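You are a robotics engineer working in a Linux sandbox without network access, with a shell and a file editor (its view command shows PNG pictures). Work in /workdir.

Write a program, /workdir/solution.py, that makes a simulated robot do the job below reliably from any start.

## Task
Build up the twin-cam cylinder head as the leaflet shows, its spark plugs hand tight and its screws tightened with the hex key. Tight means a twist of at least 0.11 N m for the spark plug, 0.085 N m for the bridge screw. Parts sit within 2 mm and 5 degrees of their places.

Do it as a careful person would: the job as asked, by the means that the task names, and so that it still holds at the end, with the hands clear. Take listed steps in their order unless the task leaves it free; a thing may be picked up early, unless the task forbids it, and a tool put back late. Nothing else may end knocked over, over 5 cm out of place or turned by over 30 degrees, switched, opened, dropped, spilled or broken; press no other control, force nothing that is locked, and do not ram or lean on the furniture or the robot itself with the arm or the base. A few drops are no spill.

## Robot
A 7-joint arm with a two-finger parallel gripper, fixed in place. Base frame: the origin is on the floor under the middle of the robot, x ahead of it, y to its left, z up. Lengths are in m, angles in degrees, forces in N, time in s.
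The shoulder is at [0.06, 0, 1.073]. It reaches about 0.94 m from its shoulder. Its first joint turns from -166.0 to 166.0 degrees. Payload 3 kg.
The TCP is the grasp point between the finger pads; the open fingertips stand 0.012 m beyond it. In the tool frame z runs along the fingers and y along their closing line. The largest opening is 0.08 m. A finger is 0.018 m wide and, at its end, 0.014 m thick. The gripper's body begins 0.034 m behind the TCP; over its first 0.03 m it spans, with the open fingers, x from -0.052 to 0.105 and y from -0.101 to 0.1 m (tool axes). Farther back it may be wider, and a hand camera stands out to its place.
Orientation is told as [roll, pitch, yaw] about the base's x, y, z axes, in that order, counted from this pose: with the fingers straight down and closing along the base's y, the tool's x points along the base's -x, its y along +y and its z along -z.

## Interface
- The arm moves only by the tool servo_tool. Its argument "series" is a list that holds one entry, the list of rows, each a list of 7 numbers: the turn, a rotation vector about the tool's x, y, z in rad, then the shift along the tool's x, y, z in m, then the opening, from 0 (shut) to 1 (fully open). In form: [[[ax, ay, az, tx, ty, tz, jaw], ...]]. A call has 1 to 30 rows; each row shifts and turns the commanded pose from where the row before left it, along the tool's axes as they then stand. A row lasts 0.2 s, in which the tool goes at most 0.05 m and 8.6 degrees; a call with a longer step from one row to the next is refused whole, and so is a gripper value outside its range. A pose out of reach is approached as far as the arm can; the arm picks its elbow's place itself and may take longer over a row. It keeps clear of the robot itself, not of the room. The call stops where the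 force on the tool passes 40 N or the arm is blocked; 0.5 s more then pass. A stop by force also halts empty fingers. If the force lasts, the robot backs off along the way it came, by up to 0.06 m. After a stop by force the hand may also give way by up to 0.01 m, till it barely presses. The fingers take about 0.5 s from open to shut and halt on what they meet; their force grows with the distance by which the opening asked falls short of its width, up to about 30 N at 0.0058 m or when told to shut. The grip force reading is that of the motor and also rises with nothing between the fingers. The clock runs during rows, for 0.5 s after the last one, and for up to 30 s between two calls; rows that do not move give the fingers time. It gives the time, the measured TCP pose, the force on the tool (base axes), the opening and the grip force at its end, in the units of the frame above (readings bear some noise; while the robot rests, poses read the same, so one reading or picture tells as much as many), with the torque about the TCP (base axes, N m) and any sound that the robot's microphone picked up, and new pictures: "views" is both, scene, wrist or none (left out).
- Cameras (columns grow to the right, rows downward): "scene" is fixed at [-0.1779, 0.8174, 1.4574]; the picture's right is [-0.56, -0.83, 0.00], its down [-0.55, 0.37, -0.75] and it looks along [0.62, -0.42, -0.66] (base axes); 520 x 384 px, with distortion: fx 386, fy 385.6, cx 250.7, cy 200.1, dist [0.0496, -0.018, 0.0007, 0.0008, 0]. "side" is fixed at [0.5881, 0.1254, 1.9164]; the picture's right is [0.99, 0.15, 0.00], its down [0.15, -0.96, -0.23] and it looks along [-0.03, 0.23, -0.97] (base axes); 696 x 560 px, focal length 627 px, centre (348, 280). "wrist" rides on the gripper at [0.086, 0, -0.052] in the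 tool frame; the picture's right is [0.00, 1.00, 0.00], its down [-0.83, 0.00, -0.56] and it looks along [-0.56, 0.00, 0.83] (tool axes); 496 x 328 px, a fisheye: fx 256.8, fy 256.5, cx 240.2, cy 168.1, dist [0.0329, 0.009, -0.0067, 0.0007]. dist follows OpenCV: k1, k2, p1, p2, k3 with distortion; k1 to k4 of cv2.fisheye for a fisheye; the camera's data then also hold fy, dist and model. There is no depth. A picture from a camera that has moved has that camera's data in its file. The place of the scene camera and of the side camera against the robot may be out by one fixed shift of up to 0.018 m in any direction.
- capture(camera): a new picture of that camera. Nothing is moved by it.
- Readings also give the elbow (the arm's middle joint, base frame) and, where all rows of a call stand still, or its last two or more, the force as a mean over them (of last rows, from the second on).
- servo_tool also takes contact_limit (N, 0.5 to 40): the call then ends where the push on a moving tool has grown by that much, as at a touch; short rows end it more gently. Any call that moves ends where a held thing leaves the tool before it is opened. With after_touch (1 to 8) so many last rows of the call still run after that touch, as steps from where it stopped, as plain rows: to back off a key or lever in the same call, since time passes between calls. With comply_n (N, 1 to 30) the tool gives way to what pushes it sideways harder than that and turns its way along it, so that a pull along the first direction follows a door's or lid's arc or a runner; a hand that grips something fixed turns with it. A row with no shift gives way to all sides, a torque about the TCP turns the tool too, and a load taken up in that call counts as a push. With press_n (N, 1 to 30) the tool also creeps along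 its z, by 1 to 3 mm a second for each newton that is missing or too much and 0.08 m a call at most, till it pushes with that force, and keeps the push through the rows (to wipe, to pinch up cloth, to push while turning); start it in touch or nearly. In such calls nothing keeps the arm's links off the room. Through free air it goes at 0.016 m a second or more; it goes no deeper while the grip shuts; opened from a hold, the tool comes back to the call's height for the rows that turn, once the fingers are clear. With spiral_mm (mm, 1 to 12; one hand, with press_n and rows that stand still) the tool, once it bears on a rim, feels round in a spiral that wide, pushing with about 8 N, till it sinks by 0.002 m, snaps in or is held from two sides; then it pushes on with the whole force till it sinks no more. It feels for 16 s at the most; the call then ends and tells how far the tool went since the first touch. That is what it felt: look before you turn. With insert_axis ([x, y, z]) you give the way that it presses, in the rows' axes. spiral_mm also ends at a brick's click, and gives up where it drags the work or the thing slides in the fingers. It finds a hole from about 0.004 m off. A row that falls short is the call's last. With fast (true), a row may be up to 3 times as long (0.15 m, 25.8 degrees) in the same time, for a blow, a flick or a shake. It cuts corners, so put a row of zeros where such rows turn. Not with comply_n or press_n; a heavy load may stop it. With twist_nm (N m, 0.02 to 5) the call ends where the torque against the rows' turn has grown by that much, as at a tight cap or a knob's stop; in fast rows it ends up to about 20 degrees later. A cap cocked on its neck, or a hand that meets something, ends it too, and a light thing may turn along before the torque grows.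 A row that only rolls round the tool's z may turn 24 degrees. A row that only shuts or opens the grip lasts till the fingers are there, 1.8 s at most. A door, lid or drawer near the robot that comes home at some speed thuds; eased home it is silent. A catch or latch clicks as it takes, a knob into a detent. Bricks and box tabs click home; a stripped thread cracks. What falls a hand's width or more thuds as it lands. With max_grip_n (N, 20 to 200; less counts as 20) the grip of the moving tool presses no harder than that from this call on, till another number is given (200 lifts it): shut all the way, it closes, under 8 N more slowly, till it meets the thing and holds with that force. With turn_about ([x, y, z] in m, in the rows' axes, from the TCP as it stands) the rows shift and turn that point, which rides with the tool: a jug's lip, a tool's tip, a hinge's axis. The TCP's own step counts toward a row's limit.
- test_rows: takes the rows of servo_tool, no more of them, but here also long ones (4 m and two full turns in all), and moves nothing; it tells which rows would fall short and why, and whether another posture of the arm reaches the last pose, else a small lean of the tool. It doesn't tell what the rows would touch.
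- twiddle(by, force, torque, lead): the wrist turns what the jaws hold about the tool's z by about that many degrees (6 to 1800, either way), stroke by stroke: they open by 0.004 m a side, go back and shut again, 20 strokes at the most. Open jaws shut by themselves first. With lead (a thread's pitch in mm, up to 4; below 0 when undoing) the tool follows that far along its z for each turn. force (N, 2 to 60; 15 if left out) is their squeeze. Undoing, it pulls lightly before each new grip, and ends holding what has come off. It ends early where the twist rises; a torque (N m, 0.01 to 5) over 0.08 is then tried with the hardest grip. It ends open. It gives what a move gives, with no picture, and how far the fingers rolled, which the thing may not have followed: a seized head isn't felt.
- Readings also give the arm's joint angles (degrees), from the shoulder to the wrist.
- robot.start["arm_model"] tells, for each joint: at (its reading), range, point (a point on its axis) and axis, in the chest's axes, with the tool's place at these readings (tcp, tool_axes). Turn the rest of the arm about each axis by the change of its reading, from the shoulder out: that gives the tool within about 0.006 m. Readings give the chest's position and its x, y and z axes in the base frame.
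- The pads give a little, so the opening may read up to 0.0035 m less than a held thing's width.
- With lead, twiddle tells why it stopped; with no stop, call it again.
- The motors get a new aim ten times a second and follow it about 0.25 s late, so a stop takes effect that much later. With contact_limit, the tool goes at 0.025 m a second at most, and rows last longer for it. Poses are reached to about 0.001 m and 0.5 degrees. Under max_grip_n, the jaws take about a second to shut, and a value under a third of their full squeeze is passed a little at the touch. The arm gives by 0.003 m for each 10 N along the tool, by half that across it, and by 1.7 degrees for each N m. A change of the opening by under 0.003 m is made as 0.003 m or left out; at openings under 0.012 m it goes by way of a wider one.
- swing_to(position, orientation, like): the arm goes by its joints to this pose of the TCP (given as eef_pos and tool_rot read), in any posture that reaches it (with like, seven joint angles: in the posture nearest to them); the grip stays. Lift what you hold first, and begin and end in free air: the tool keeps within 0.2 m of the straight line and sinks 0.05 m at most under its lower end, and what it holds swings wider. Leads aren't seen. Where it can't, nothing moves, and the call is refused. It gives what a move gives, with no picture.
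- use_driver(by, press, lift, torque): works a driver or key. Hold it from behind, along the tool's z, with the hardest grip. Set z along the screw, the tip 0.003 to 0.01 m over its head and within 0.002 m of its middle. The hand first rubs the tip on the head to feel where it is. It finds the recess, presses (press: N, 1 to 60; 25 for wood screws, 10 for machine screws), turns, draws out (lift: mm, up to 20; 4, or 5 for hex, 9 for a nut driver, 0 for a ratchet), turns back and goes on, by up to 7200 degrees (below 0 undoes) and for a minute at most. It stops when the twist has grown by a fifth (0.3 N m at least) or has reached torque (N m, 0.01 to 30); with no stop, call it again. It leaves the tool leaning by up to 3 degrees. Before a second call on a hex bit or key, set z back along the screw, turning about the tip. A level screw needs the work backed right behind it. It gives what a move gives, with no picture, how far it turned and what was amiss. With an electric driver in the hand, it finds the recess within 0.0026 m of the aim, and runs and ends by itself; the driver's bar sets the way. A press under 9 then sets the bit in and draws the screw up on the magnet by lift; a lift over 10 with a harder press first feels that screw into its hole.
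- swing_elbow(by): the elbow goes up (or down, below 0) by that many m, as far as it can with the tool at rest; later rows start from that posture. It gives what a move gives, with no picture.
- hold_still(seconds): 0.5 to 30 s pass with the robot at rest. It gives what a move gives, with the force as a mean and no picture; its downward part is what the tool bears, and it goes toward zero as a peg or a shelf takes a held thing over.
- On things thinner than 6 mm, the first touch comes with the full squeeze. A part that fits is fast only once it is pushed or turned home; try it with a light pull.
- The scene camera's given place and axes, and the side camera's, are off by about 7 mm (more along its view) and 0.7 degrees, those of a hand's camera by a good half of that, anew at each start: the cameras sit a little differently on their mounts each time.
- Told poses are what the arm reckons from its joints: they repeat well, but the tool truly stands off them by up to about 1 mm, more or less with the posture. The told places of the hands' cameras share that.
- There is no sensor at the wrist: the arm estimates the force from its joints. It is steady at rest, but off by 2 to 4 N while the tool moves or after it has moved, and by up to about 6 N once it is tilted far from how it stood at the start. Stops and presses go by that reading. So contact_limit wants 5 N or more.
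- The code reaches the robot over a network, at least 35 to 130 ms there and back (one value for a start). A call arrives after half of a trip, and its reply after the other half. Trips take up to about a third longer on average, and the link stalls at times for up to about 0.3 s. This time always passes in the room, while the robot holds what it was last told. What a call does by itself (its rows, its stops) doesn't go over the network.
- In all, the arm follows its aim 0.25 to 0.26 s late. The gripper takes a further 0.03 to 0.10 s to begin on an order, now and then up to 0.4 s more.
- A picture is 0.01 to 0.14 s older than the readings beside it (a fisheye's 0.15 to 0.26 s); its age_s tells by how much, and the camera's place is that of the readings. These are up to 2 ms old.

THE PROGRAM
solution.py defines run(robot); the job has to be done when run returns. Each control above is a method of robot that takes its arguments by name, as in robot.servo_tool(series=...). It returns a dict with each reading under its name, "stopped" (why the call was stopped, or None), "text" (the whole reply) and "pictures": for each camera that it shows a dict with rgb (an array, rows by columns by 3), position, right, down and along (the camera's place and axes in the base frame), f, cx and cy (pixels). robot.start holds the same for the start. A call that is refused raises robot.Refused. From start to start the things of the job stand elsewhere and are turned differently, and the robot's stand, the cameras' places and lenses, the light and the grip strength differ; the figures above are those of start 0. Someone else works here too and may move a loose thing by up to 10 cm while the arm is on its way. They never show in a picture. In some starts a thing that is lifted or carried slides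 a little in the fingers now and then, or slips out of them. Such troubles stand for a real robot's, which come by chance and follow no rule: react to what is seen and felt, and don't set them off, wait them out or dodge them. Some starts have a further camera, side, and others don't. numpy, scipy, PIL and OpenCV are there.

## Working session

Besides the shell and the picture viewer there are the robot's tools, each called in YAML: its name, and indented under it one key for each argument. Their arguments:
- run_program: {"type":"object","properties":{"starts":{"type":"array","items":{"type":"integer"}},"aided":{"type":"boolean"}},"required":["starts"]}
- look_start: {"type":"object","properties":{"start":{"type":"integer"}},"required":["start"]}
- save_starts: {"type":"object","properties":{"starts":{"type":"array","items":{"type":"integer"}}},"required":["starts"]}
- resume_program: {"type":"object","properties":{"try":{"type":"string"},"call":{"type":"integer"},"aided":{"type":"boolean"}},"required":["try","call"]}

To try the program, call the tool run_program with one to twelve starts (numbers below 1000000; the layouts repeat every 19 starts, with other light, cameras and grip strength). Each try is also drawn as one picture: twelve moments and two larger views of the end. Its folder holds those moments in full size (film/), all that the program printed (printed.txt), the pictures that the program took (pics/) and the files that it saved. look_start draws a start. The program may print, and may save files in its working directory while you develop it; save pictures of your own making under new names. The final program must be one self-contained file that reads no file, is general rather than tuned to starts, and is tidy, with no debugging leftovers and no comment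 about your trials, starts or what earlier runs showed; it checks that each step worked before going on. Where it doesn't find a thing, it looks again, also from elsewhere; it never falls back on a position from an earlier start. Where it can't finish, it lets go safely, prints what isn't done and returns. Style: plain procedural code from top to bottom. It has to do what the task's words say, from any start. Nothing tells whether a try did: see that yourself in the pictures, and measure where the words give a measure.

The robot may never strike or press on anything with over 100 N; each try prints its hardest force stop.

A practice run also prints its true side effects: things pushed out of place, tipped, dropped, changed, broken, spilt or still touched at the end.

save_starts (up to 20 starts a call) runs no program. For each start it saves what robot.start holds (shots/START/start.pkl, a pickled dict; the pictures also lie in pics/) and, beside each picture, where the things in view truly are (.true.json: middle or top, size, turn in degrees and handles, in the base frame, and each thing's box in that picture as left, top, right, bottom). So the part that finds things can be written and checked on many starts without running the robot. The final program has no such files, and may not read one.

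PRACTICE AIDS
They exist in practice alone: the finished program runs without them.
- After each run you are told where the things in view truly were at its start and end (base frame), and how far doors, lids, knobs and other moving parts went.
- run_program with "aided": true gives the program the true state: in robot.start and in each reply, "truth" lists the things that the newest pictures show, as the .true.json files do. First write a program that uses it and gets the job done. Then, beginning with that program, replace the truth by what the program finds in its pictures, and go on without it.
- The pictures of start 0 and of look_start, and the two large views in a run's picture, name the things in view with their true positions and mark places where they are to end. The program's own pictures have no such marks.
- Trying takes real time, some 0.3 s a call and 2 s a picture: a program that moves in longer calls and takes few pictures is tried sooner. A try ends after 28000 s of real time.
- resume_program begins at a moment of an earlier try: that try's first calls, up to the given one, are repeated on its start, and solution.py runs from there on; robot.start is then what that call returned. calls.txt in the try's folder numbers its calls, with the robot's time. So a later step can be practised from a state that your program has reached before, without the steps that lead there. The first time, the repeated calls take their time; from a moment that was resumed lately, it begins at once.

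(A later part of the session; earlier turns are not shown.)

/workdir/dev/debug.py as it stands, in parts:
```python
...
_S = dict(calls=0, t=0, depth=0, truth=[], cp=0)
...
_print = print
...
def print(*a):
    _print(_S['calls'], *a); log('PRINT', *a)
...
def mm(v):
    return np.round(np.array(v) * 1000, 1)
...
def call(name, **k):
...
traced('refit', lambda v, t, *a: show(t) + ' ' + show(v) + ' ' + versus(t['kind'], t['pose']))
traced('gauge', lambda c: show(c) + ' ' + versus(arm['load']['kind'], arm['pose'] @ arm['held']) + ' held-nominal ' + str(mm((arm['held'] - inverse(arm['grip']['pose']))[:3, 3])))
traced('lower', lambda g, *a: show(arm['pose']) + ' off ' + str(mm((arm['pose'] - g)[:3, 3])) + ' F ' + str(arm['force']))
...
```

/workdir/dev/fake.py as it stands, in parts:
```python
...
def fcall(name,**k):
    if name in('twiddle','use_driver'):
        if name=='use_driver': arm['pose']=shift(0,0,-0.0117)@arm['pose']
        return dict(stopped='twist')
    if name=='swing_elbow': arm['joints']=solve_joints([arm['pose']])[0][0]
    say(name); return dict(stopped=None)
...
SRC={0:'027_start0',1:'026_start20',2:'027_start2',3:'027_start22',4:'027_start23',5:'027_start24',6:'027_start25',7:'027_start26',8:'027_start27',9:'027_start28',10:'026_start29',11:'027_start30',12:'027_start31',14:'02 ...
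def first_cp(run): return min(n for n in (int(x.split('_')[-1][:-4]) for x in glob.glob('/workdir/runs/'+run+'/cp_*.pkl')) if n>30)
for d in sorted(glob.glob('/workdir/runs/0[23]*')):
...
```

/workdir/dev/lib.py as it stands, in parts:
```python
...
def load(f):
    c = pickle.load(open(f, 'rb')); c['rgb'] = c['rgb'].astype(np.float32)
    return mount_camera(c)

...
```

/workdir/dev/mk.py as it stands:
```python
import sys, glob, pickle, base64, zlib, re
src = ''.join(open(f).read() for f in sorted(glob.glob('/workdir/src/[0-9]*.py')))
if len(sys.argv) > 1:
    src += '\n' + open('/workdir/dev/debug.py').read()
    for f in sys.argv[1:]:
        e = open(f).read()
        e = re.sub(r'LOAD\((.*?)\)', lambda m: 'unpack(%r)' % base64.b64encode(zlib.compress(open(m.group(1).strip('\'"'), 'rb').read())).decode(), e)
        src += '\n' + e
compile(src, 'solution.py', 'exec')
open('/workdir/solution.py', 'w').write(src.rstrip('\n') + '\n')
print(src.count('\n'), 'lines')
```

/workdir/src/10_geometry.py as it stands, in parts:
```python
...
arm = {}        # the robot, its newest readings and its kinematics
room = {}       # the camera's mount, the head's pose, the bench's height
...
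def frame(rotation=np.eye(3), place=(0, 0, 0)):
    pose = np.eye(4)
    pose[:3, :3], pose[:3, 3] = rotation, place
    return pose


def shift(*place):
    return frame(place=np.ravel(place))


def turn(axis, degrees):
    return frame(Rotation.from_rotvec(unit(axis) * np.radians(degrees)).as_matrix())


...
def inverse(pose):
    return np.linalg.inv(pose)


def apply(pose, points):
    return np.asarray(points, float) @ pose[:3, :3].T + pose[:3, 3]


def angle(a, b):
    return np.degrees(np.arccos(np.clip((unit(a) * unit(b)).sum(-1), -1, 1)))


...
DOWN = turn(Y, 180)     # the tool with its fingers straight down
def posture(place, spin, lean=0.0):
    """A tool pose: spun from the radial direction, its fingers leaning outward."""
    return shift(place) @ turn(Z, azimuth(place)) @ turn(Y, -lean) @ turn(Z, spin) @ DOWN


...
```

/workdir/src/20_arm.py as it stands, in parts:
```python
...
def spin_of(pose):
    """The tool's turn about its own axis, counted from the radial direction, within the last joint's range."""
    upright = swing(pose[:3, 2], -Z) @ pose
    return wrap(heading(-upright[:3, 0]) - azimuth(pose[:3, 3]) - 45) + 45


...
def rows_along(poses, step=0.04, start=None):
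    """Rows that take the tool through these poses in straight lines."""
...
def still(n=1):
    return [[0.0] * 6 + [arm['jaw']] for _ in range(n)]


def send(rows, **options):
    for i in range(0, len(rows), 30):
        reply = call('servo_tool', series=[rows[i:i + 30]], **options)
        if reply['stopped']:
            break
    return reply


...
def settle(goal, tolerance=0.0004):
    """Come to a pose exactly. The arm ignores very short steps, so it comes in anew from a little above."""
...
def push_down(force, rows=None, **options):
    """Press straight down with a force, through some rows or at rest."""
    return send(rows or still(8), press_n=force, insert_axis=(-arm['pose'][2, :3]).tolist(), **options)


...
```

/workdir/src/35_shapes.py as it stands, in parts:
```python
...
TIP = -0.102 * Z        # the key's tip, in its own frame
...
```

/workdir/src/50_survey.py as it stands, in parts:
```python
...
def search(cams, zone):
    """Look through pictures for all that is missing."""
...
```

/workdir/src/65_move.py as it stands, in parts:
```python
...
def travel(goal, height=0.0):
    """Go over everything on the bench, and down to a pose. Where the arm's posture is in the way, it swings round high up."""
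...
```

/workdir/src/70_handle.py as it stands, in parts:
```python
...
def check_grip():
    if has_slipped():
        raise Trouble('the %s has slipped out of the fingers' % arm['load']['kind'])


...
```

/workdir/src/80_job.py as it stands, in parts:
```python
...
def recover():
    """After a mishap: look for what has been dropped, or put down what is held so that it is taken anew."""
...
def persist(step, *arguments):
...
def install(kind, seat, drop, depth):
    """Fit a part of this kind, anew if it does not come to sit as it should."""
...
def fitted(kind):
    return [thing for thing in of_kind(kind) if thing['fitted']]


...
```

```bash
cd /workdir && for s in 32 34 36 37; do echo == $s; grep -n "tighten_screw\|use_driver\|gauge ->\|stow\|PRINT" runs/028_start$s/log.txt | awk -F: '{ $1=""; print }' | awk '/tighten_screw/{f=1} f' | sed 's/joints allow[^|]*| //; s/  */ /g; s/ F \[[^]]*\]//; s/held-nominal//; s/use_driver//' | grep -v "tighten_screw ->" | cut -c1-130 | awk -v s=$s '(s!=32 || $1>711)'; done 2>&1 | head -150; sed -n '/^649 /p;/^651 /p' runs/028_start25/all.txt; ls runs/028_start25 | grep -v "^c[0-9p]"
```

```text
== 32
 712 2488 tighten_screw screw<88.0 -64.0 20.7|0.00 0.00 1.00>
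 714 2494 gauge -> 0.0005211 cam714  [-0. -0. -3.2]
 720 2564 *  <91.6 -58.5 153.5|-0.02 -0.04 -1.00> turned 0.0 | stopped the bit has found no recess
 721 2567 tighten_screw screw<88.0 -64.0 20.7|0.00 0.00 1.00>
 723 2570 gauge -> 0.0001994 cam723  [-0.2 -0.1 -3.2]
 726 2626 *  <88.2 -64.4 153.6|-0.01 -0.01 -1.00> turned 775.0
 727 2681 *  <88.1 -65.8 151.0|-0.01 0.00 -1.00> turned 920.0
 728 2715 *  <88.4 -64.7 143.9|-0.01 -0.01 -1.00> turned 503.0 | stopped the twist has grown
 729 2719 tighten_screw screw<88.0 64.0 20.7|0.00 0.00 1.00>
 731 2724 gauge -> 0.0002654 cam731  [-0.3 0. -3.4]
 737 2794 *  <90.2 64.6 151.6|0.00 -0.03 -1.00> turned 0.0 | stopped the bit has found no recess
 738 2797 tighten_screw screw<88.0 64.0 20.7|0.00 0.00 1.00>
 740 2800 gauge -> 0.0003602 cam740  [-0.2 0. -3.6]
 746 2861 *  <90.3 59.9 158.6|-0.01 0.01 -1.00> turned 251.0
 747 2886 *  <90.2 60.3 158.1|-0.03 -0.00 -1.00> turned 486.0 | stopped it turns freely and follows no thread
 748 2889 tighten_screw screw<88.0 64.0 20.7|0.00 0.00 1.00>
 750 2895 gauge -> 0.0002875 cam750  [-0.2 0. -3.8]
 756 2965 *  <89.0 64.5 151.6|0.02 -0.01 -1.00> turned 0.0 | stopped the bit has found no recess
 757 2968 stow <393.5 -24.0 30.2|0.00 0.00 -1.00>
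 759 2973 gauge -> 0.0002492 cam759  [ 0.1 -0.1 -4.3]
 775 3008 PRINT Not done screw, 0 not fitted and 1 not known to be tight
 775 3008 PRINT end t=3008 cpu=214
== 34
 491 1346 tighten_screw screw<-88.0 -64.0 20.7|0.00 0.00 1.00>
 498 1363 stow <180.7 -145.0 28.6|-0.26 -0.00 -0.97>
 500 1370 gauge -> 0.0005467 cam500  [ 0.1 -0.1 -0.7]
 521 1418 gauge -> 0.0009515 cam521  [-0.7 0.1 -0.8]
 527 1479 *  <-87.7 -65.2 156.1|-0.01 -0.00 -1.00> turned 381.0
 528 1532 *  <-88.2 -65.3 152.2|-0.02 -0.00 -1.00> turned 917.0
 529 1584 *  <-88.6 -65.4 149.9|-0.02 -0.00 -1.00> turned 733.0
 530 1592 *  <-87.9 -65.5 143.9|0.02 -0.01 -1.00> turned 53.0 | stopped the twist has grown
 531 1596 tighten_screw screw<-88.0 64.0 20.7|0.00 0.00 1.00>
 533 1599 gauge -> 0.001373 cam533  [-0.3 0.3 -2.6]
 539 1661 *  <-87.1 62.5 152.8|0.01 0.00 -1.00> turned 0.0 | stopped the bit has found no recess
 540 1665 tighten_screw screw<-88.0 64.0 20.7|0.00 0.00 1.00>
 542 1669 gauge -> 0.000784 cam542  [-0.3 0.4 -2.9]
 548 1736 *  <-88.0 63.2 151.2|0.01 -0.01 -1.00> turned 795.0
 549 1792 *  <-87.3 62.9 149.3|0.01 -0.00 -1.00> turned 632.0
 550 1839 *  <-87.6 63.6 141.0|0.00 0.03 -1.00> turned 580.0 | stopped the twist has grown
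 551 1842 tighten_screw screw<88.0 -64.0 20.7|0.00 0.00 1.00>
 553 1847 gauge -> 0.002009 cam553  [ 0. 0.1 -6. ]
 559 1908 *  <90.5 -63.8 156.5|0.02 -0.01 -1.00> turned 454.0
 560 1960 *  <91.8 -67.8 155.1|-0.01 -0.00 -1.00> turned 971.0
 561 1984 *  <93.1 -67.2 137.0|0.01 0.01 -1.00> turned 348.0 | stopped the work gives way under the push
 562 1988 tighten_screw screw<88.0 -64.0 20.7|0.00 0.00 1.00>
 564 1991 gauge -> 0.00106 cam564  [ 0.2 -0.1 -7.6]
 570 2036 *  <90.1 -62.3 125.1|0.01 0.01 -1.00> turned 203.0 | stopped the bit has slid off the head
 571 2040 tighten_screw screw<88.0 -64.0 20.7|0.00 0.00 1.00>
 573 2043 gauge -> 0.009467 cam573  [-7.5 -0.1 -9.5]
 573 2043 stow <180.1 -144.8 28.8|0.00 0.00 -1.00>
 575 2049 gauge -> 0.004874 cam575  [-6.6 -0.1 -7.4]
 598 2103 PRINT Trying again the key has not stayed in the block
 598 2103 tighten_screw screw<88.0 -64.0 20.7|0.00 0.00 1.00>
 607 2125 gauge -> 0.0009139 cam607  [ 0.3 -0.1 -1. ]
 612 2196 *  <90.4 -64.6 153.2|-0.01 0.00 -1.00> turned 322.0 | stopped the bit has found no recess
 613 2199 tighten_screw screw<88.0 64.0 20.7|0.00 0.00 1.00>
 615 2205 gauge -> 0.0004027 cam615  [ 0.4 -0.1 -1.5]
 621 2277 *  <88.7 63.2 154.1|0.00 -0.01 -1.00> turned 855.0
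 622 2332 *  <88.7 63.9 151.7|0.00 -0.01 -1.00> turned 912.0
 623 2367 *  <88.9 63.6 143.7|0.00 0.01 -1.00> turned 429.0 | stopped the twist has grown
 624 2370 stow <180.0 -144.4 28.9|0.00 0.00 -1.00>
 626 2376 gauge -> 0.001175 cam626  [ 0.6 -0.2 -3.3]
 648 2427 stow <352.2 42.3 30.3|0.21 0.15 -0.97>
 651 2436 gauge -> 0.000724 cam651  [ 0.3 -0.1 -1.1]
 668 2476 PRINT Not done screw, 0 not fitted and 1 not known to be tight
 668 2476 PRINT end t=2476 cpu=135
== 36
 509 1373 tighten_screw screw<-88.0 -64.0 20.7|0.00 0.00 1.00>
 518 1391 gauge -> 0.0008597 cam518  [-0.6 0. -0.4]
 521 1456 *  <-88.5 -65.8 156.6|-0.01 -0.01 -1.00> turned 675.0
 522 1505 *  <-89.0 -61.9 159.5|0.01 -0.03 -1.00> turned 628.0
 524 1561 *  <-90.3 -63.1 154.9|0.01 -0.03 -1.00> turned 434.0
 526 1625 *  <-88.3 -60.3 152.2|0.03 0.02 -1.00> turned 0.0 | stopped the bit has found no recess
 527 1628 tighten_screw screw<-88.0 -64.0 20.7|0.00 0.00 1.00>
 529 1631 gauge -> 0.0008173 cam529  [-0.8 -0. -1.2]
 535 1680 *  <-89.2 -63.3 151.6|-0.01 0.03 -1.00> turned 0.0 | stopped the bit has found no recess
 536 1684 tighten_screw screw<-88.0 -64.0 20.7|0.00 0.00 1.00>
 538 1689 gauge -> 0.0004601 cam538  [-0.9 -0. -1.2]
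 544 1748 *  <-90.6 -63.8 157.4|-0.02 -0.05 -1.00> turned 343.0
 546 1822 *  <-92.1 -63.6 156.0|-0.02 -0.04 -1.00> turned 41.0
 548 1886 *  <-92.8 -62.6 150.0|0.05 -0.00 -1.00> turned 0.0 | stopped the bit has found no recess
 549 1890 tighten_screw screw<-88.0 64.0 20.7|0.00 0.00 1.00>
 551 1893 gauge -> 0.0007672 cam551  [-0.7 -0.1 -2.3]
 557 1960 *  <-87.5 62.7 154.1|-0.02 -0.01 -1.00> turned 451.0
 558 2010 *  <-88.0 63.0 152.0|-0.01 -0.01 -1.00> turned 847.0
 559 2058 *  <-87.8 64.6 149.3|-0.02 -0.02 -1.00> turned 747.0
 560 2065 *  <-86.9 63.1 143.2|0.01 0.00 -1.00> turned 53.0 | stopped the twist has grown
 561 2068 tighten_screw screw<88.0 -64.0 20.7|0.00 0.00 1.00>
 563 2072 gauge -> 0.0006756 cam563  [-0.7 -0.1 -3.3]
 567 2145 *  <87.7 -65.9 155.3|-0.01 -0.00 -1.00> turned 242.0
 568 2194 *  <87.5 -65.0 152.4|-0.01 -0.01 -1.00> turned 786.0
 569 2251 *  <87.5 -64.6 148.9|-0.01 -0.01 -1.00> turned 928.0
 570 2273 *  <87.8 -64.9 142.7|0.01 -0.01 -1.00> turned 268.0 | stopped the twist has grown
 571 2277 tighten_screw screw<88.0 64.0 20.7|0.00 0.00 1.00>
 573 2280 gauge -> 0.00104 cam573  [-0.3 0. -4.9]
 579 2352 *  <87.5 61.9 151.1|-0.02 0.00 -1.00> turned 824.0
 580 2401 *  <88.6 62.5 148.9|-0.03 -0.01 -1.00> turned 736.0
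 582 2457 *  <88.6 62.3 141.1|0.01 -0.02 -1.00> turned 626.0 | stopped the twist has grown
 583 2461 stow <382.8 -11.8 30.4|0.00 0.00 -1.00>
 585 2466 gauge -> 0.0009103 cam585  [-0.5 0.1 -5.5]
 602 2507 PRINT Not done screw, 0 not fitted and 1 not known to be tight
 602 2507 PRINT end t=2507 cpu=111
== 37
 494 1338 tighten_screw screw<-88.0 -64.0 20.7|0.00 0.00 1.00>
 501 1353 stow <182.1 -145.2 31.1|-0.66 0.18 -0.73>
 503 1358 gauge -> 0.0004371 cam503  [-1.3 0. -0.2]
 527 1407 gauge -> 0.0008526 cam527  [ 0.8 0.1 -1.4]
 530 1466 *  <-89.4 -65.1 155.8|0.00 -0.01 -1.00> turned 412.0
 531 1522 *  <-88.1 -64.8 152.8|-0.00 -0.01 -1.00> turned 705.0
 532 1570 *  <-88.5 -64.4 150.3|-0.01 -0.00 -1.00> turned 737.0
 533 1588 *  <-87.8 -64.8 143.9|0.00 0.01 -1.00> turned 236.0 | stopped the twist has grown
 534 1591 tighten_screw screw<-88.0 64.0 20.7|0.00 0.00 1.00>
 536 1595 gauge -> 0.00119 cam536  [ 0.9 0.1 -3.1]
 542 1666 *  <-88.2 64.1 153.5|-0.00 -0.01 -1.00> turned 835.0
 543 1725 *  <-89.7 64.0 149.6|0.00 -0.01 -1.00> turned 907.0
 544 1759 *  <-88.6 63.3 142.0|0.01 0.00 -1.00> turned 462.0 | stopped the twist has grown
 545 1763 tighten_screw screw<88.0 -64.0 20.7|0.00 0.00 1.00>
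 547 1768 gauge -> 0.001172 cam547  [ 1. 0.1 -4.7]
 552 1826 *  <88.2 -63.1 151.1|0.01 -0.00 -1.00> turned 0.0 | stopped the bit has found no recess
 553 1829 tighten_screw screw<88.0 -64.0 20.7|0.00 0.00 1.00>
 555 1834 gauge -> 0.0003284 cam555  [ 0.9 0. -4.8]
 561 1890 *  <89.0 -62.9 150.4|0.01 -0.01 -1.00> turned 0.0 | stopped the bit has found no recess
 562 1893 tighten_screw screw<88.0 -64.0 20.7|0.00 0.00 1.00>
 564 1898 gauge -> 0.0002737 cam564  [ 0.7 0. -5. ]
 570 1946 *  <88.3 -62.6 149.5|0.01 -0.00 -1.00> turned 0.0 | stopped the bit has found no recess
 571 1950 tighten_screw screw<88.0 64.0 20.7|0.00 0.00 1.00>
 573 1954 gauge -> 0.0004038 cam573  [ 0.5 0. -5.3]
 579 2026 *  <88.2 63.9 150.1|-0.00 -0.01 -1.00> turned 844.0
 580 2072 *  <87.9 63.8 147.9|-0.00 -0.03 -1.00> turned 736.0
 581 2120 *  <87.2 63.7 139.2|0.02 0.01 -1.00> turned 605.0 | stopped the twist has grown
 582 2123 stow <180.6 -145.2 29.0|-0.00 -0.00 -1.00>
 584 2130 gauge -> 0.001142 cam584  [-1. 0. -5.6]
 603 2169 stow <385.9 99.7 32.2|-0.08 0.79 -0.60>
 605 2174 gauge -> 0.001129 cam605  [-3.8 0.2 4.1]
 621 2210 PRINT Not done screw, 0 not fitted and 1 not known to be tight
 621 2210 PRINT end t=2210 cpu=118
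649 use_driver 1851.1 <-88.5 -64.8 154.8|-0.01 -0.01 -1.00> rot [ -0.1   0.8 -12.9] F [ 0.  -0.5 -2.5] T [0.11, 0.0, -0.15] open 16.9 g 34.8 J [ 38   5  26 128  -2  48  79] {'by': 3600, 'press': 10, 'lift': 5, 'torque': 0.25}  turned: 755.0
651 use_driver 1941.4 <-88.5 -64.4 144.7|0.01 -0.01 -1.00> rot [-0.4  0.5 38.5] F [-0.9 -0.3 -1. ] T [0.06, -0.08, -0.15] open 16.9 g 35.3 J [ 40   6  25 128  -4  47  29] {'by': 3600, 'press': 10, 'lift': 5, 'torque': 0.25}  turned: 491.0 | stopped: the twist has grown
all.txt
calls.txt
film
film.png
log.txt
pics
printed.txt
solution.py
```

```bash
cd /workdir && for s in 25 26 28 35 32 34 36 37; do echo == $s; grep "refit -> .* screw<-\?8[0-9.]* -\?6" runs/028_start$s/log.txt | sed 's/  */ /g' | cut -c1-150; done; python3 - <<'E'
import pickle,glob
for s in (32,36,37,34):
    fs=sorted(glob.glob('/workdir/runs/028_start%d/c[0-9]*.pkl'%s))
    for f in fs[-22:]:
        cam,(a,r,t),tr=pickle.load(open(f,'rb'))
        import numpy as np
        H=np.linalg.inv(r['head'])
        o=[(np.round((H[:3,:3]@x['centre']+H[:3,3])*1000,1).tolist(),x.get('tilt')) for x in tr if 'screw' in x['name']]
        if o: print(s,f[-9:],o)
E
```

```text
== 25
 515 1433 refit -> 0.9333 screw<-89.0 61.5 21.2|0.00 0.00 1.00> [cam515] TRUE-me [0.8 2.7 1. ] tilt 0 me 0.1
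 550 1520 refit -> 0.8846 screw<85.2 -63.9 21.4|0.00 -0.00 1.00> [cam550] TRUE-me [ -12.3 -21.9 -106.3] tilt 84 me 0.1
 637 1764 refit -> 0.9231 screw<84.7 64.2 21.2|-0.00 0.00 1.00> [cam637] TRUE-me [ 2.5 -0.1 1. ] tilt 0 me 0.1
== 26
 471 1315 refit -> 0.7308 screw<-85.7 -67.0 21.1|0.00 0.00 1.00> [cam471] TRUE-me [ 185.4 -74.9 -113.6] tilt 84 me 0.3
 488 1351 refit -> 0.9474 screw<-88.4 63.6 21.2|0.00 0.00 1.00> [cam488] TRUE-me [-0.9 -0.4 1.3] tilt 0 me 0.2
 527 1455 refit -> 0.9167 screw<86.4 -65.7 21.1|0.00 0.00 1.00> [cam527] TRUE-me [0.9 1.9 1.3] tilt 0 me 0.0
 562 1544 refit -> 0.9583 screw<88.2 63.8 21.2|0.00 -0.00 1.00> [cam562] TRUE-me [ -0.9 -127.6 1.3] tilt 0 me 0.1
== 28
 569 1509 refit -> 0 screw<-88.0 -64.0 20.7|0.00 0.00 1.00> [cam569] TRUE-me [-0.1 0.5 1.6] tilt 0 me 0.0
 575 1526 refit -> 0.7812 screw<-87.9 -63.0 21.9|-0.01 -0.03 1.00> [cam571 cam573 cam575] TRUE-me [-0.1 0.1 0.4] tilt 0 me 2.0
 575 1526 refit -> 0.8413 screw<-87.9 -63.1 21.7|-0.01 -0.03 1.00> [cam571 cam573 cam575] TRUE-me [-0.1 0.2 0.6] tilt 0 me 2.0
 575 1526 refit -> 0.8261 screw<-87.2 -65.0 21.9|-0.03 0.04 1.00> [cam571 cam573 cam575] TRUE-me [-0.4 1. 0.4] tilt 0 me 2.9
 575 1526 refit -> 0.8308 screw<-87.2 -65.1 21.8|-0.04 0.04 1.00> [cam571 cam573 cam575] TRUE-me [-0.3 1.1 0.5] tilt 0 me 3.0
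 575 1526 refit -> 0.7945 screw<-86.6 -65.4 22.2|-0.06 0.06 1.00> [cam571 cam573 cam575] TRUE-me [-0.7 1.1 0.1] tilt 0 me 4.6
 575 1526 refit -> 0.8438 screw<-86.8 -65.6 21.9|-0.05 0.06 1.00> [cam571 cam573 cam575] TRUE-me [-0.6 1.3 0.4] tilt 0 me 4.5
 589 1555 refit -> 1 screw<-88.7 64.0 20.8|-0.00 -0.00 1.00> [cam589] TRUE-me [ 0.6 -127.4 1.5] tilt 0 me 0.0
 625 1645 refit -> 0.8889 screw<87.1 -61.3 21.8|0.00 -0.00 1.00> [cam625] TRUE-me [ 0.7 -2.1 0.5] tilt 0 me 0.2
 660 1728 refit -> 0.9259 screw<87.0 65.8 21.7|0.00 -0.00 1.00> [cam660] TRUE-me [ 0.8 -129.2 0.6] tilt 0 me 0.1
== 35
 485 1344 refit -> 0.9286 screw<-88.9 -61.9 21.5|0.00 -0.00 1.00> [cam485] TRUE-me [ 1.5 -1.9 0.5] tilt 0 me 0.1
 555 1513 refit -> 0.88 screw<86.6 -61.9 21.5|0.00 -0.00 1.00> [cam555] TRUE-me [-174. -2. 0.5] tilt 0 me 0.2
 710 2050 refit -> 0.9167 screw<87.5 65.3 22.0|0.00 -0.00 1.00> [cam710] TRUE-me [ 1.2 -1.1 0. ] tilt 0 me 0.3
== 32
 427 1183 refit -> 0.963 screw<-88.0 -63.9 22.2|-0.00 -0.00 1.00> [cam427] TRUE-me [ 0.7 -1. -0.1] tilt 0 me 0.2
 482 1308 refit -> 0.9615 screw<87.9 -61.7 21.6|0.00 -0.00 1.00> [cam482] TRUE-me [-175.4 -3.1 0.5] tilt 0 me 0.1
 660 1820 refit -> 0.96 screw<87.4 65.7 21.6|0.00 -0.00 1.00> [cam660] TRUE-me [ 0.5 -1.8 0.5] tilt 0 me 0.1
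== 34
 412 1156 refit -> 0.9048 screw<-88.5 -63.2 22.2|-0.00 0.00 1.00> [cam412] TRUE-me [ 81.7 232.8 -115.3] tilt 84 me 0.3
 460 1269 refit -> 0.88 screw<85.6 -63.6 21.6|0.00 0.00 1.00> [cam460] TRUE-me [-173.5 127.3 0.3] tilt 0 me 0.1
 491 1346 refit -> 0.9231 screw<87.1 64.4 21.9|0.00 0.00 1.00> [cam491] TRUE-me [ 1. -0.8 -0. ] tilt 0 me 0.2
== 36
 478 1292 refit -> 0.7368 screw<86.3 -62.9 21.6|0.00 -0.00 1.00> [cam478] TRUE-me [-175. -1.2 0.5] tilt 0 me 0.1
 509 1373 refit -> 0.8276 screw<86.2 63.2 22.0|-0.00 0.00 1.00> [cam509] TRUE-me [-173.8 0.6 0.1] tilt 0 me 0.1
== 37
 425 1184 refit -> 0.8889 screw<-89.1 -63.2 21.2|0.00 0.00 1.00> [cam425] TRUE-me [ 0.4 -0.9 0.5] tilt 0 me 0.0
 459 1250 refit -> 0.8824 screw<87.5 -64.0 22.1|0.00 0.00 1.00> [cam459] TRUE-me [-176.2 -0. -0.4] tilt 0 me 0.1
 494 1338 refit -> 0.92 screw<85.6 63.9 21.3|0.00 -0.00 1.00> [cam494] TRUE-me [-174.5 0.1 0.4] tilt 0 me 0.1
32 c0630.pkl [([8.0, 112.6, -77.6], 84), ([-87.4, 63.8, 37.4], 0)]
32 c0641.pkl [([-279.8, 118.9, -77.6], 84), ([-87.4, 63.8, 37.4], 0)]
32 c0643.pkl [([-279.8, 118.9, -77.6], 84), ([-87.4, 63.8, 37.4], 0)]
32 c0646.pkl [([-279.8, 118.9, -77.6], 84), ([-87.4, 63.8, 37.4], 0)]
32 c0648.pkl [([-279.8, 118.9, -77.6], 84), ([-87.4, 63.8, 37.4], 0)]
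32 c0655.pkl [([87.9, 62.5, 82.4], 2), ([-87.4, 63.8, 37.4], 0)]
32 c0660.pkl [([87.9, 63.9, 37.4], 0), ([-87.4, 63.8, 37.4], 0)]
32 c0662.pkl [([-87.4, 63.8, 37.4], 0), ([-87.4, -64.9, 37.4], 0)]
32 c0669.pkl [([87.9, 63.9, 37.4], 0), ([-87.4, 63.8, 37.4], 0)]
32 c0681.pkl [([87.9, 63.9, 37.4], 0), ([-87.4, 63.8, 37.4], 0)]
32 c0691.pkl [([87.9, 63.9, 37.4], 0), ([-87.4, 63.8, 36.4], 0)]
32 c0702.pkl [([87.9, 63.9, 37.4], 0), ([-87.4, 63.8, 35.4], 0)]
32 c0714.pkl [([-87.4, 63.8, 31.4], 0), ([-87.4, -64.9, 31.4], 0)]
32 c0723.pkl [([-87.4, 63.8, 31.4], 0), ([-87.4, -64.9, 31.4], 0)]
32 c0731.pkl [([87.9, 63.9, 37.4], 0), ([-87.4, 63.8, 31.4], 0)]
32 c0740.pkl [([87.9, 63.9, 37.4], 0), ([-87.4, 63.8, 31.4], 0)]
32 c0750.pkl [([87.9, 63.9, 36.4], 0), ([-87.4, 63.8, 31.4], 0)]
32 c0759.pkl [([-87.4, 63.8, 31.4], 0), ([-87.4, -64.9, 31.4], 0)]
32 c0761.pkl [([-87.4, 63.8, 31.4], 0), ([-87.4, -64.9, 31.4], 0)]
32 c0770.pkl [([87.9, 63.9, 36.4], 0), ([-87.4, 63.8, 31.4], 0)]
32 c0772.pkl [([-87.4, 63.8, 31.4], 0), ([-87.4, -64.9, 31.4], 0)]
32 c0774.pkl [([-87.4, 63.8, 31.4], 0), ([-87.4, -64.9, 31.4], 0)]
36 c0462.pkl [([-88.6, -64.1, 37.4], 0), ([-87.6, 63.9, 37.4], 0)]
36 c0470.pkl [([-88.6, -64.1, 37.4], 0), ([-87.6, 63.9, 37.4], 0)]
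36 c0478.pkl [([-88.6, -64.1, 37.4], 0), ([-87.6, 63.9, 37.4], 0)]
36 c0480.pkl [([-88.6, -64.1, 37.4], 0), ([-87.6, 63.9, 37.4], 0)]
36 c0491.pkl [([-88.6, -64.1, 37.4], 0), ([-87.6, 63.9, 37.4], 0)]
36 c0493.pkl [([-88.6, -64.1, 37.4], 0), ([-87.6, 63.9, 37.4], 0)]
36 c0495.pkl [([-88.6, -64.1, 37.4], 0), ([-87.6, 63.9, 37.4], 0)]
36 c0497.pkl [([-88.6, -64.1, 37.4], 0), ([-87.6, 63.9, 37.4], 0)]
36 c0504.pkl [([-88.6, -64.1, 37.4], 0), ([-87.6, 63.9, 37.4], 0)]
36 c0509.pkl [([-88.6, -64.1, 37.4], 0), ([-87.6, 63.9, 37.4], 0)]
36 c0511.pkl [([-88.6, -64.1, 37.4], 0), ([-87.6, 63.9, 37.4], 0)]
36 c0518.pkl [([-88.6, -64.1, 37.4], 0), ([-87.6, 63.9, 37.4], 0)]
36 c0529.pkl [([-88.6, -64.1, 34.4], 0), ([-87.6, 63.9, 37.4], 0)]
36 c0538.pkl [([-88.6, -64.1, 34.4], 0), ([-87.6, 63.9, 37.4], 0)]
36 c0551.pkl [([-88.6, -64.1, 33.4], 0), ([-87.6, 63.9, 37.4], 0)]
36 c0563.pkl [([-88.6, -64.1, 33.4], 0), ([-87.6, 63.9, 31.4], 0)]
36 c0573.pkl [([-88.6, -64.1, 33.4], 0), ([-87.6, 63.9, 31.4], 0)]
36 c0585.pkl [([-88.6, -64.1, 33.4], 0), ([-87.6, 63.9, 31.4], 0)]
36 c0587.pkl [([-88.6, -64.1, 33.4], 0), ([-87.6, 63.9, 31.4], 0)]
36 c0596.pkl [([-88.6, -64.1, 33.4], 0), ([-87.6, 63.9, 31.4], 0)]
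36 c0598.pkl [([-88.6, -64.1, 33.4], 0), ([-87.6, 63.9, 31.4], 0)]
36 c0601.pkl [([-88.6, -64.1, 33.4], 0), ([-87.6, 63.9, 31.4], 0)]
37 c0505.pkl [([-88.7, -64.0, 37.0], 0), ([-88.9, 64.0, 37.0], 0)]
37 c0514.pkl [([-88.7, -64.0, 37.0], 0), ([-88.9, 64.0, 37.0], 0)]
37 c0516.pkl [([-88.7, -64.0, 37.0], 0), ([-88.9, 64.0, 37.0], 0)]
37 c0518.pkl [([-88.7, -64.0, 37.0], 0), ([-88.9, 64.0, 37.0], 0)]
37 c0520.pkl [([-88.7, -64.0, 37.0], 0), ([-88.9, 64.0, 37.0], 0)]
37 c0527.pkl [([-88.7, -64.0, 37.0], 0), ([-88.9, 64.0, 37.0], 0)]
37 c0536.pkl [([-88.7, -64.0, 31.0], 0), ([-88.9, 64.0, 37.0], 0)]
37 c0547.pkl [([-88.7, -64.0, 31.0], 0), ([-88.9, 64.0, 31.0], 0)]
37 c0555.pkl [([-88.7, -64.0, 31.0], 0), ([-88.9, 64.0, 31.0], 0)]
37 c0564.pkl [([-88.7, -64.0, 31.0], 0), ([-88.9, 64.0, 31.0], 0)]
37 c0573.pkl [([-88.7, -64.0, 31.0], 0), ([-88.9, 64.0, 31.0], 0)]
37 c0584.pkl [([-88.7, -64.0, 31.0], 0), ([-88.9, 64.0, 31.0], 0)]
37 c0586.pkl [([-88.7, -64.0, 31.0], 0), ([-88.9, 64.0, 31.0], 0)]
37 c0592.pkl [([-88.7, -64.0, 31.0], 0), ([-88.9, 64.0, 31.0], 0)]
37 c0594.pkl [([-88.7, -64.0, 31.0], 0), ([-88.9, 64.0, 31.0], 0)]
37 c0596.pkl [([-88.7, -64.0, 31.0], 0), ([-88.9, 64.0, 31.0], 0)]
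37 c0598.pkl [([-88.7, -64.0, 31.0], 0), ([-88.9, 64.0, 31.0], 0)]
37 c0605.pkl [([-88.7, -64.0, 31.0], 0), ([-88.9, 64.0, 31.0], 0)]
37 c0607.pkl [([-88.7, -64.0, 31.0], 0), ([-88.9, 64.0, 31.0], 0)]
37 c0616.pkl [([-88.7, -64.0, 31.0], 0), ([-88.9, 64.0, 31.0], 0)]
37 c0618.pkl [([-88.7, -64.0, 31.0], 0), ([-88.9, 64.0, 31.0], 0)]
37 c0620.pkl [([-88.7, -64.0, 31.0], 0), ([-88.9, 64.0, 31.0], 0)]
34 c0575.pkl [([-87.8, 63.7, 31.2], 0), ([88.2, 63.7, 37.2], 0)]
34 c0577.pkl [([-87.8, 63.7, 31.2], 0), ([88.2, 63.7, 37.2], 0)]
34 c0588.pkl [([-87.8, 63.7, 31.2], 0), ([88.2, 63.7, 37.2], 0)]
34 c0590.pkl [([-87.8, 63.7, 31.2], 0), ([88.2, 63.7, 37.2], 0)]
34 c0592.pkl [([-87.8, 63.7, 31.2], 0), ([88.2, 63.7, 37.2], 0)]
34 c0594.pkl [([-87.8, 63.7, 31.2], 0), ([88.2, 63.7, 37.2], 0)]
34 c0596.pkl [([-87.8, 63.7, 31.2], 0), ([88.2, 63.7, 37.2], 0)]
34 c0598.pkl [([-87.8, 63.7, 31.2], 0), ([88.2, 63.7, 37.2], 0)]
34 c0600.pkl [([-87.8, 63.7, 31.2], 0), ([88.2, 63.7, 37.2], 0)]
34 c0607.pkl [([-87.8, 63.7, 31.2], 0), ([88.2, 63.7, 37.2], 0)]
34 c0615.pkl [([-87.8, 63.7, 31.2], 0), ([88.2, 63.7, 37.2], 0)]
34 c0626.pkl [([-87.8, 63.7, 31.2], 0), ([88.2, 63.7, 31.2], 0)]
34 c0628.pkl [([-87.8, 63.7, 31.2], 0), ([88.2, 63.7, 31.2], 0)]
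34 c0635.pkl [([-87.8, 63.7, 31.2], 0), ([88.2, 63.7, 31.2], 0)]
34 c0637.pkl [([-87.8, 63.7, 31.2], 0), ([88.2, 63.7, 31.2], 0)]
34 c0640.pkl [([-87.8, 63.7, 31.2], 0), ([88.2, 63.7, 31.2], 0)]
34 c0643.pkl [([-87.8, 63.7, 31.2], 0), ([88.2, 63.7, 31.2], 0)]
34 c0651.pkl [([-87.8, 63.7, 31.2], 0), ([88.2, 63.7, 31.2], 0)]
34 c0653.pkl [([-87.8, 63.7, 31.2], 0), ([88.2, 63.7, 31.2], 0)]
34 c0662.pkl [([-87.8, 63.7, 31.2], 0), ([88.2, 63.7, 31.2], 0)]
34 c0664.pkl [([-87.8, 63.7, 31.2], 0), ([88.2, 63.7, 31.2], 0)]
34 c0667.pkl [([-87.8, 63.7, 31.2], 0), ([88.2, 63.7, 31.2], 0)]
```

```bash
cd /workdir && cat > dev/t60.py <<'E'
from lib import *
import re
for d in sys.argv[1:]:
    d='/workdir/runs/'+d
    cs=sorted(int(f[-8:-4]) for f in glob.glob(d+'/c[0-9]*.pkl'))
    print('==',d[-12:]); last=None
    for l in open(d+'/all.txt'):
        w=l.split()
        if w[1]!='use_driver': continue
        n=int(w[0]); m=min([c for c in cs if c>n]+[cs[-1]]); p=max(c for c in cs if c<n)
        cps=[c for c in (int(f.split('_')[-1][:-4]) for f in glob.glob(d+'/cp_*.pkl')) if c>=n]
        a,r,t,_=pickle.load(open(d+'/cp_%d.pkl'%min(cps),'rb'))
        held=a['held']; H=r['head']
        pos=np.array([float(x) for x in re.search(r'<(.*?)\|',l).group(1).split()])/1000
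        rot=[float(x) for x in re.search(r'rot \[(.*?)\]',l).group(1).split()]
        P=frame(Rotation.from_euler('xyz',rot,degrees=True).as_matrix(),apply(H,pos))@DOWN
        tip=apply(held,TIP); th=apply(inverse(H)@P,tip)
        s=np.array([np.sign(th[0])*.088,np.sign(th[1])*.064,th[2]])
        e=apply(inverse(P)@H,s)-tip
        F=re.search(r'F \[(.*?)\] T \[(.*?)\]',l).groups()
        if p!=last: print('  held tip',(tip*1000).round(1),'tilt',np.degrees(held[:2,2]).round(1),'screw',np.sign(th[:2]).astype(int)); last=p
        print('   ',n,'z %.1f'%(th[2]*1000),'screw-tip(tool)',(e[:2]*1000).round(1),'(head)',((s-th)[:2]*1000).round(1),'spin %d'%spin_of(P),'lean %.1f'%angle(P[:3,2],-Z),l[l.index('turned'):].strip().replace('turned: ','').replace('stopped: the ','')[:28])
E
export OMP_NUM_THREADS=1 OPENBLAS_NUM_THREADS=1; cd dev; python3 t60.py 028_start32 028_start37 028_start34 028_start36
```

```text
== /028_start32
  held tip [ -0.7   0.1 101.2] tilt [ 0.3 -0.1] screw [-1 -1]
    675 z 56.3 screw-tip(tool) [1.  0.9] (head) [-1.1  0.8] spin -88 lean 0.7 283.0
    676 z 53.8 screw-tip(tool) [0.1 1.3] (head) [-0.2  1.3] spin -88 lean 0.7 846.0
    677 z 51.3 screw-tip(tool) [0.2 1.6] (head) [-0.3  1.5] spin -90 lean 1.1 737.0
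    678 z 44.3 screw-tip(tool) [-0.7  1.2] (head) [-0.8  1.2] spin -29 lean 0.8 295.0 | twist has grown
  held tip [ -1.    0.5 100.5] tilt [ 0.4 -0.3] screw [-1  1]
    687 z 56.3 screw-tip(tool) [0.2 0. ] (head) [-0.2 -0. ] spin -86 lean 1.1 81.0
    688 z 59.3 screw-tip(tool) [1.2 4.6] (head) [-2.   4.3] spin -81 lean 0.4 413.0 | stopped: it turns fr
  held tip [-0.4  0.3 99.9] tilt [ 0.3 -0.2] screw [-1  1]
    697 z 56.4 screw-tip(tool) [-0.5  0.5] (head) [0.4 0.6] spin -84 lean 1.5 71.0
    698 z 56.5 screw-tip(tool) [0.1 0.9] (head) [-0.3  0.8] spin -78 lean 0.9 494.0
    699 z 51.6 screw-tip(tool) [-1.4 -0.7] (head) [-1.5 -0.4] spin 126 lean 1.7 0.0 | bit has found no reces
  held tip [-1.5  0.4 99.4] tilt [ 0.9 -0.2] screw [-1  1]
    708 z 55.7 screw-tip(tool) [0.  0.5] (head) [-0.1  0.5] spin -80 lean 0.8 60.0
    709 z 53.4 screw-tip(tool) [0.  1.1] (head) [-0.4  1.1] spin -71 lean 0.7 656.0
    710 z 51.8 screw-tip(tool) [-1.8  0.5] (head) [1.5 1.1] spin -73 lean 1.0 799.0
    711 z 44.5 screw-tip(tool) [-0.3  1. ] (head) [0.1 1. ] spin -78 lean 0.4 175.0 | twist has grown
  held tip [-1.7  0.5 98.8] tilt [ 0.9 -0.3] screw [ 1 -1]
    720 z 54.8 screw-tip(tool) [3.1 1.4] (head) [-0.8 -3.3] spin 29 lean 2.5 0.0 | bit has found no reces
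  held tip [-1.1  0.3 98.8] tilt [ 0.5 -0.2] screw [ 1 -1]
    726 z 54.8 screw-tip(tool) [0.1 1.4] (head) [0.2 1.4] spin -83 lean 1.1 775.0
    727 z 52.2 screw-tip(tool) [0.4 1.4] (head) [-0.   1.5] spin -87 lean 0.7 920.0
    728 z 45.1 screw-tip(tool) [0.1 0.7] (head) [-0.4  0.6] spin -47 lean 0.6 503.0 | twist has grown
  held tip [-1.3  0.5 98.6] tilt [ 0.6 -0.3] screw [1 1]
    737 z 53.0 screw-tip(tool) [-2.  -0.1] (head) [-1.4  1.4] spin 61 lean 1.5 0.0 | bit has found no reces
  held tip [-2.2  0.3 98.4] tilt [ 1.1 -0.1] screw [1 1]
    746 z 60.2 screw-tip(tool) [4.  2.4] (head) [-3.4  3.2] spin -88 lean 0.9 251.0
    747 z 59.7 screw-tip(tool) [2.2 3.6] (head) [-1.9  3.7] spin -80 lean 1.5 486.0 | stopped: it turns fr
  held tip [-1.   0.3 98.2] tilt [ 0.5 -0.2] screw [1 1]
    756 z 53.4 screw-tip(tool) [-0.7  2. ] (head) [-2.1 -0. ] spin 34 lean 1.3 0.0 | bit has found no reces
== /028_start37
  held tip [ -0.1   0.4 100.5] tilt [ 0.5 -0.2] screw [-1 -1]
    530 z 55.3 screw-tip(tool) [-1.2  1.4] (head) [1.1 1.4] spin -86 lean 0.4 412.0
    531 z 52.3 screw-tip(tool) [-0.2  1.5] (head) [0.2 1.5] spin -90 lean 0.6 705.0
    532 z 49.8 screw-tip(tool) [-0.9  0.4] (head) [1.  0.3] spin -93 lean 0.4 737.0
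    533 z 43.4 screw-tip(tool) [-0.2  0.2] (head) [-0.3  0. ] spin 35 lean 0.6 236.0 | twist has grown
  held tip [-0.1  0.3 98.9] tilt [ 0.6 -0.2] screw [-1  1]
    542 z 54.6 screw-tip(tool) [-0.1  0.6] (head) [0.3 0.6] spin -102 lean 0.6 835.0
    543 z 50.7 screw-tip(tool) [-1.4  1. ] (head) [1.5 0.7] spin -98 lean 0.6 907.0
    544 z 43.1 screw-tip(tool) [-0.2 -0.1] (head) [0.1 0.2] spin -12 lean 0.5 462.0 | twist has grown
  held tip [ 0.4  0.4 97.3] tilt [ 0.4 -0.2] screw [ 1 -1]
    552 z 53.9 screw-tip(tool) [-1.9  0.1] (head) [-1.9 -0.4] spin 114 lean 0.7 0.0 | bit has found no reces
  held tip [ 1.5  0.1 97.2] tilt [-0.3 -0.1] screw [ 1 -1]
    561 z 53.3 screw-tip(tool) [-3.8  0.2] (head) [-3.8 -0.6] spin 113 lean 0.8 0.0 | bit has found no reces
  held tip [ 1.2  0.2 97. ] tilt [-0.3 -0.1] screw [ 1 -1]
    570 z 52.5 screw-tip(tool) [-3.1  1. ] (head) [-2.9 -1.3] spin 114 lean 0.8 0.0 | bit has found no reces
  held tip [ 0.7 -0.2 96.7] tilt [-0.1  0.1] screw [1 1]
    579 z 53.4 screw-tip(tool) [-0.3  1.2] (head) [0.8 1. ] spin -97 lean 0.6 844.0
    580 z 51.2 screw-tip(tool) [-0.   2.8] (head) [1.2 2.5] spin -99 lean 1.5 736.0
    581 z 42.5 screw-tip(tool) [0.3 1.2] (head) [-1.2 -0.1] spin 1 lean 1.3 605.0 | twist has grown
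== /028_start34
  held tip [ -1.8   0.2 101.2] tilt [ 0.6 -0.1] screw [-1 -1]
    527 z 54.8 screw-tip(tool) [0.7 1.2] (head) [-0.7  1.2] spin -84 lean 0.8 381.0
    528 z 50.9 screw-tip(tool) [-0.3  1.3] (head) [0.3 1.3] spin -86 lean 1.1 917.0
    529 z 48.6 screw-tip(tool) [-0.3  1.6] (head) [0.4 1.6] spin -88 lean 0.9 733.0
    530 z 42.6 screw-tip(tool) [-0.9  0.7] (head) [-0.9  0.7] spin 23 lean 1.0 53.0 | twist has grown
  held tip [-2.3  0.4 99.4] tilt [ 1.2 -0.1] screw [-1  1]
    539 z 53.4 screw-tip(tool) [ 0.7 -1.7] (head) [0.8 1.7] spin 93 lean 0.4 0.0 | bit has found no reces
  held tip [ 0.6  0.8 99.1] tilt [-0.5 -0.2] screw [-1  1]
    548 z 52.1 screw-tip(tool) [0.8 0.4] (head) [-0.7  0.5] spin -96 lean 0.7 795.0
    549 z 50.3 screw-tip(tool) [1.7 0.2] (head) [-1.6  0.5] spin -97 lean 0.8 632.0
    550 z 42.0 screw-tip(tool) [1.8 1.2] (head) [-0.4 -2.1] spin 27 lean 2.0 580.0 | twist has grown
  held tip [ 2.7  1.4 95.9] tilt [-1.5 -0.7] screw [ 1 -1]
    559 z 60.5 screw-tip(tool) [ 1.7 -2. ] (head) [-2.3 -1.2] spin -88 lean 1.3 454.0
    560 z 59.2 screw-tip(tool) [1.  2.4] (head) [-0.7  2.5] spin -72 lean 0.4 971.0
    561 z 41.1 screw-tip(tool) [-8.6  0.8] (head) [-6.6  5.5] spin 69 lean 0.5 348.0 | work gives way under
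  held tip [ 3.2  1.4 94.4] tilt [-1.7 -0.9] screw [ 1 -1]
    570 z 30.8 screw-tip(tool) [-4.8  2.2] (head) [-5.3  0.2] spin 88 lean 0.8 203.0 | bit has slid off the
  held tip [ -0.1   0.1 101. ] tilt [ 0.2 -0.1] screw [ 1 -1]
    612 z 52.2 screw-tip(tool) [-0.8 -1.7] (head) [-1.9  0.3] spin 170 lean 0.4 322.0 | bit has found no rec
  held tip [  1.3   0.2 100.5] tilt [-0.5 -0.2] screw [1 1]
    621 z 53.6 screw-tip(tool) [0.7 0.8] (head) [-0.   1.1] spin -107 lean 0.7 855.0
    622 z 51.2 screw-tip(tool) [0.3 0.6] (head) [-0.   0.7] spin -95 lean 0.8 912.0
    623 z 43.2 screw-tip(tool) [-0.2  0.7] (head) [-0.7  0.4] spin 5 lean 0.7 429.0 | twist has grown
== /028_start36
  held tip [ -0.9   0.6 101.6] tilt [ 0.2 -0.3] screw [-1 -1]
    521 z 55.0 screw-tip(tool) [-1.2  1. ] (head) [0.6 1.4] spin -84 lean 0.5 675.0
    522 z 57.9 screw-tip(tool) [ 0.4 -0.4] (head) [-0.  -0.5] spin -72 lean 1.5 628.0
    524 z 53.3 screw-tip(tool) [-1.6  0.9] (head) [0.8 1.6] spin -76 lean 2.1 434.0
    526 z 50.6 screw-tip(tool) [0.1 5.6] (head) [-1.7 -5.4] spin 52 lean 2.1 0.0 | bit has found no reces
  held tip [ -1.4   0.4 100.8] tilt [ 0.3 -0.2] screw [-1 -1]
    535 z 50.8 screw-tip(tool) [-0.3  3.3] (head) [ 2.3 -2.3] spin 121 lean 1.7 0.0 | bit has found no reces
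  held tip [ -3.    0.6 100.8] tilt [ 1.2 -0.3] screw [-1 -1]
    544 z 56.6 screw-tip(tool) [-2.9  1.4] (head) [2.  2.6] spin -82 lean 2.8 343.0
    546 z 55.2 screw-tip(tool) [-4.2 -1.2] (head) [4.1 1.2] spin -77 lean 2.5 41.0
    548 z 49.2 screw-tip(tool) [3.7 0.5] (head) [ 2.9 -2.4] spin 37 lean 2.7 0.0 | bit has found no reces
  held tip [-2.8  0.4 99.6] tilt [ 1.1 -0.3] screw [-1  1]
    557 z 54.4 screw-tip(tool) [0.9 1.1] (head) [-1.1  0.9] spin -92 lean 1.2 451.0
    558 z 52.3 screw-tip(tool) [0.9 1.2] (head) [-1.2  0.8] spin -84 lean 1.0 847.0
    559 z 49.6 screw-tip(tool) [1.1 0.1] (head) [-1.  -0.2] spin -89 lean 1.3 747.0
    560 z 43.5 screw-tip(tool) [0.8 0.4] (head) [ 0.3 -0.9] spin 29 lean 0.5 53.0 | twist has grown
  held tip [-1.6  0.7 98.7] tilt [ 0.5 -0.4] screw [ 1 -1]
    567 z 56.6 screw-tip(tool) [0.1 1.2] (head) [-0.2  1.2] spin -86 lean 0.6 242.0
    568 z 53.7 screw-tip(tool) [-0.2  1.2] (head) [-0.1  1.2] spin -78 lean 0.8 786.0
    569 z 50.2 screw-tip(tool) [-0.4  1. ] (head) [0.2 1.1] spin -80 lean 1.1 928.0
    570 z 44.0 screw-tip(tool) [-0.8 -0. ] (head) [-0.1  0.8] spin 11 lean 1.1 268.0 | twist has grown
  held tip [-1.5  0.6 97.1] tilt [ 0.7 -0.3] screw [1 1]
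    579 z 54.0 screw-tip(tool) [-1.3  1.5] (head) [1.3 1.5] spin -91 lean 1.4 824.0
    580 z 51.8 screw-tip(tool) [-0.9  2.4] (head) [1.  2.4] spin -92 lean 2.0 736.0
    582 z 44.0 screw-tip(tool) [-2.1  1.3] (head) [-0.9  2.3] spin -10 lean 1.3 626.0 | twist has grown
```

```bash
cd /workdir && cat > dev/exp_key.py <<'E'
import json
PARTS = [p for p in PARTS if p[0] in ('bridge', 'screw')]
def tip_h():
    return mm(apply(inverse(room['head']) @ arm['pose'] @ arm['held'], TIP)).tolist()
def out(**k):
    _print(json.dumps(k), file=open('exp.txt', 'a'))
def draw_out(n=7):
    end = arm['pose']
    send(rows_along([end @ turn(Z, -0.5 - 2 * (n % 2)) @ shift(0, 0, -0.0012 * n) for n in range(1, n + 1)]))
def build():
    for kind, spot, drop, depth in PARTS:
        install(kind, room['head'] @ shift(spot), drop, depth)
    rng = np.random.default_rng(int(abs(room['head'][0, 3]) * 1e6))
    screws = fitted('screw')
    for block in range(16):
      try:
        screw = screws[block % 4]
        persist(hold_key, screw)
        top, tip = apply(screw['pose'], 0.0319 * Z), apply(arm['held'], TIP)
        sp = mm(apply(inverse(room['head']), top)).tolist()
        if block < 8:
            travel(posture(top + 0.015 * Z, 45) @ shift(-tip))
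            for i in range(9):
                off = rng.uniform(0, 1.8e-3) * turn(Z, rng.uniform(0, 360))[:3, 0]
                spin, press = float(rng.uniform(0, 60)), float(rng.choice([4, 6, 9]))
                tool = posture(top + off + 0.003 * Z, spin) @ shift(-tip)
                send(rows_along([shift(0, 0, 0.004) @ tool, tool]) + still())
                a = tip_h(); start = arm['pose']
                about = lambda d: start @ shift(tip) @ turn(Z, d) @ shift(-tip)
                push_down(press, still(5)); b = tip_h(); fb = arm['force'].tolist()
                r = push_down(press, rows_along([about(d) for d in range(6, 79, 6)], start=start)); c = tip_h(); fc = arm['force'].tolist(); tc = r['torque']
                r = push_down(press, rows_along([about(d) for d in range(72, -1, -6)], start=about(78))); d = tip_h()
                out(kind='peck', block=block, screw=sp, held=mm(tip).tolist(), spin=spin, press=press, a=a, b=b, c=c, d=d, fb=fb, fc=fc, tc=tc, td=r['torque'], t=_S['t'])
                draw_out(); check_grip()
        else:
            for i in range(2):
                if i: persist(hold_key, screw); tip = apply(arm['held'], TIP)
                spin, press = float(rng.choice([-60, 45, 120])), float(rng.choice([4, 6, 10]))
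                tool = posture(top + 0.004 * Z, spin) @ shift(-tip)
                travel(shift(0, 0, 0.01) @ tool); settle(tool)
                a, t0 = tip_h(), _S['t']
                r = call('use_driver', by=90, press=press, lift=5, torque=0.25)
                out(kind='driver', block=block, screw=sp, held=mm(tip).tolist(), spin=spin, press=press, a=a, b=tip_h(), turned=r.get('turned'), stopped=r['stopped'], dt=_S['t'] - t0)
                draw_out(15); check_grip()
      except Trouble as e:
        print('block', block, e)
        try: recover()
        except Trouble: pass
def report(): pass
E
python3 dev/mk.py dev/exp_key.py
```

```text
2278 lines
```

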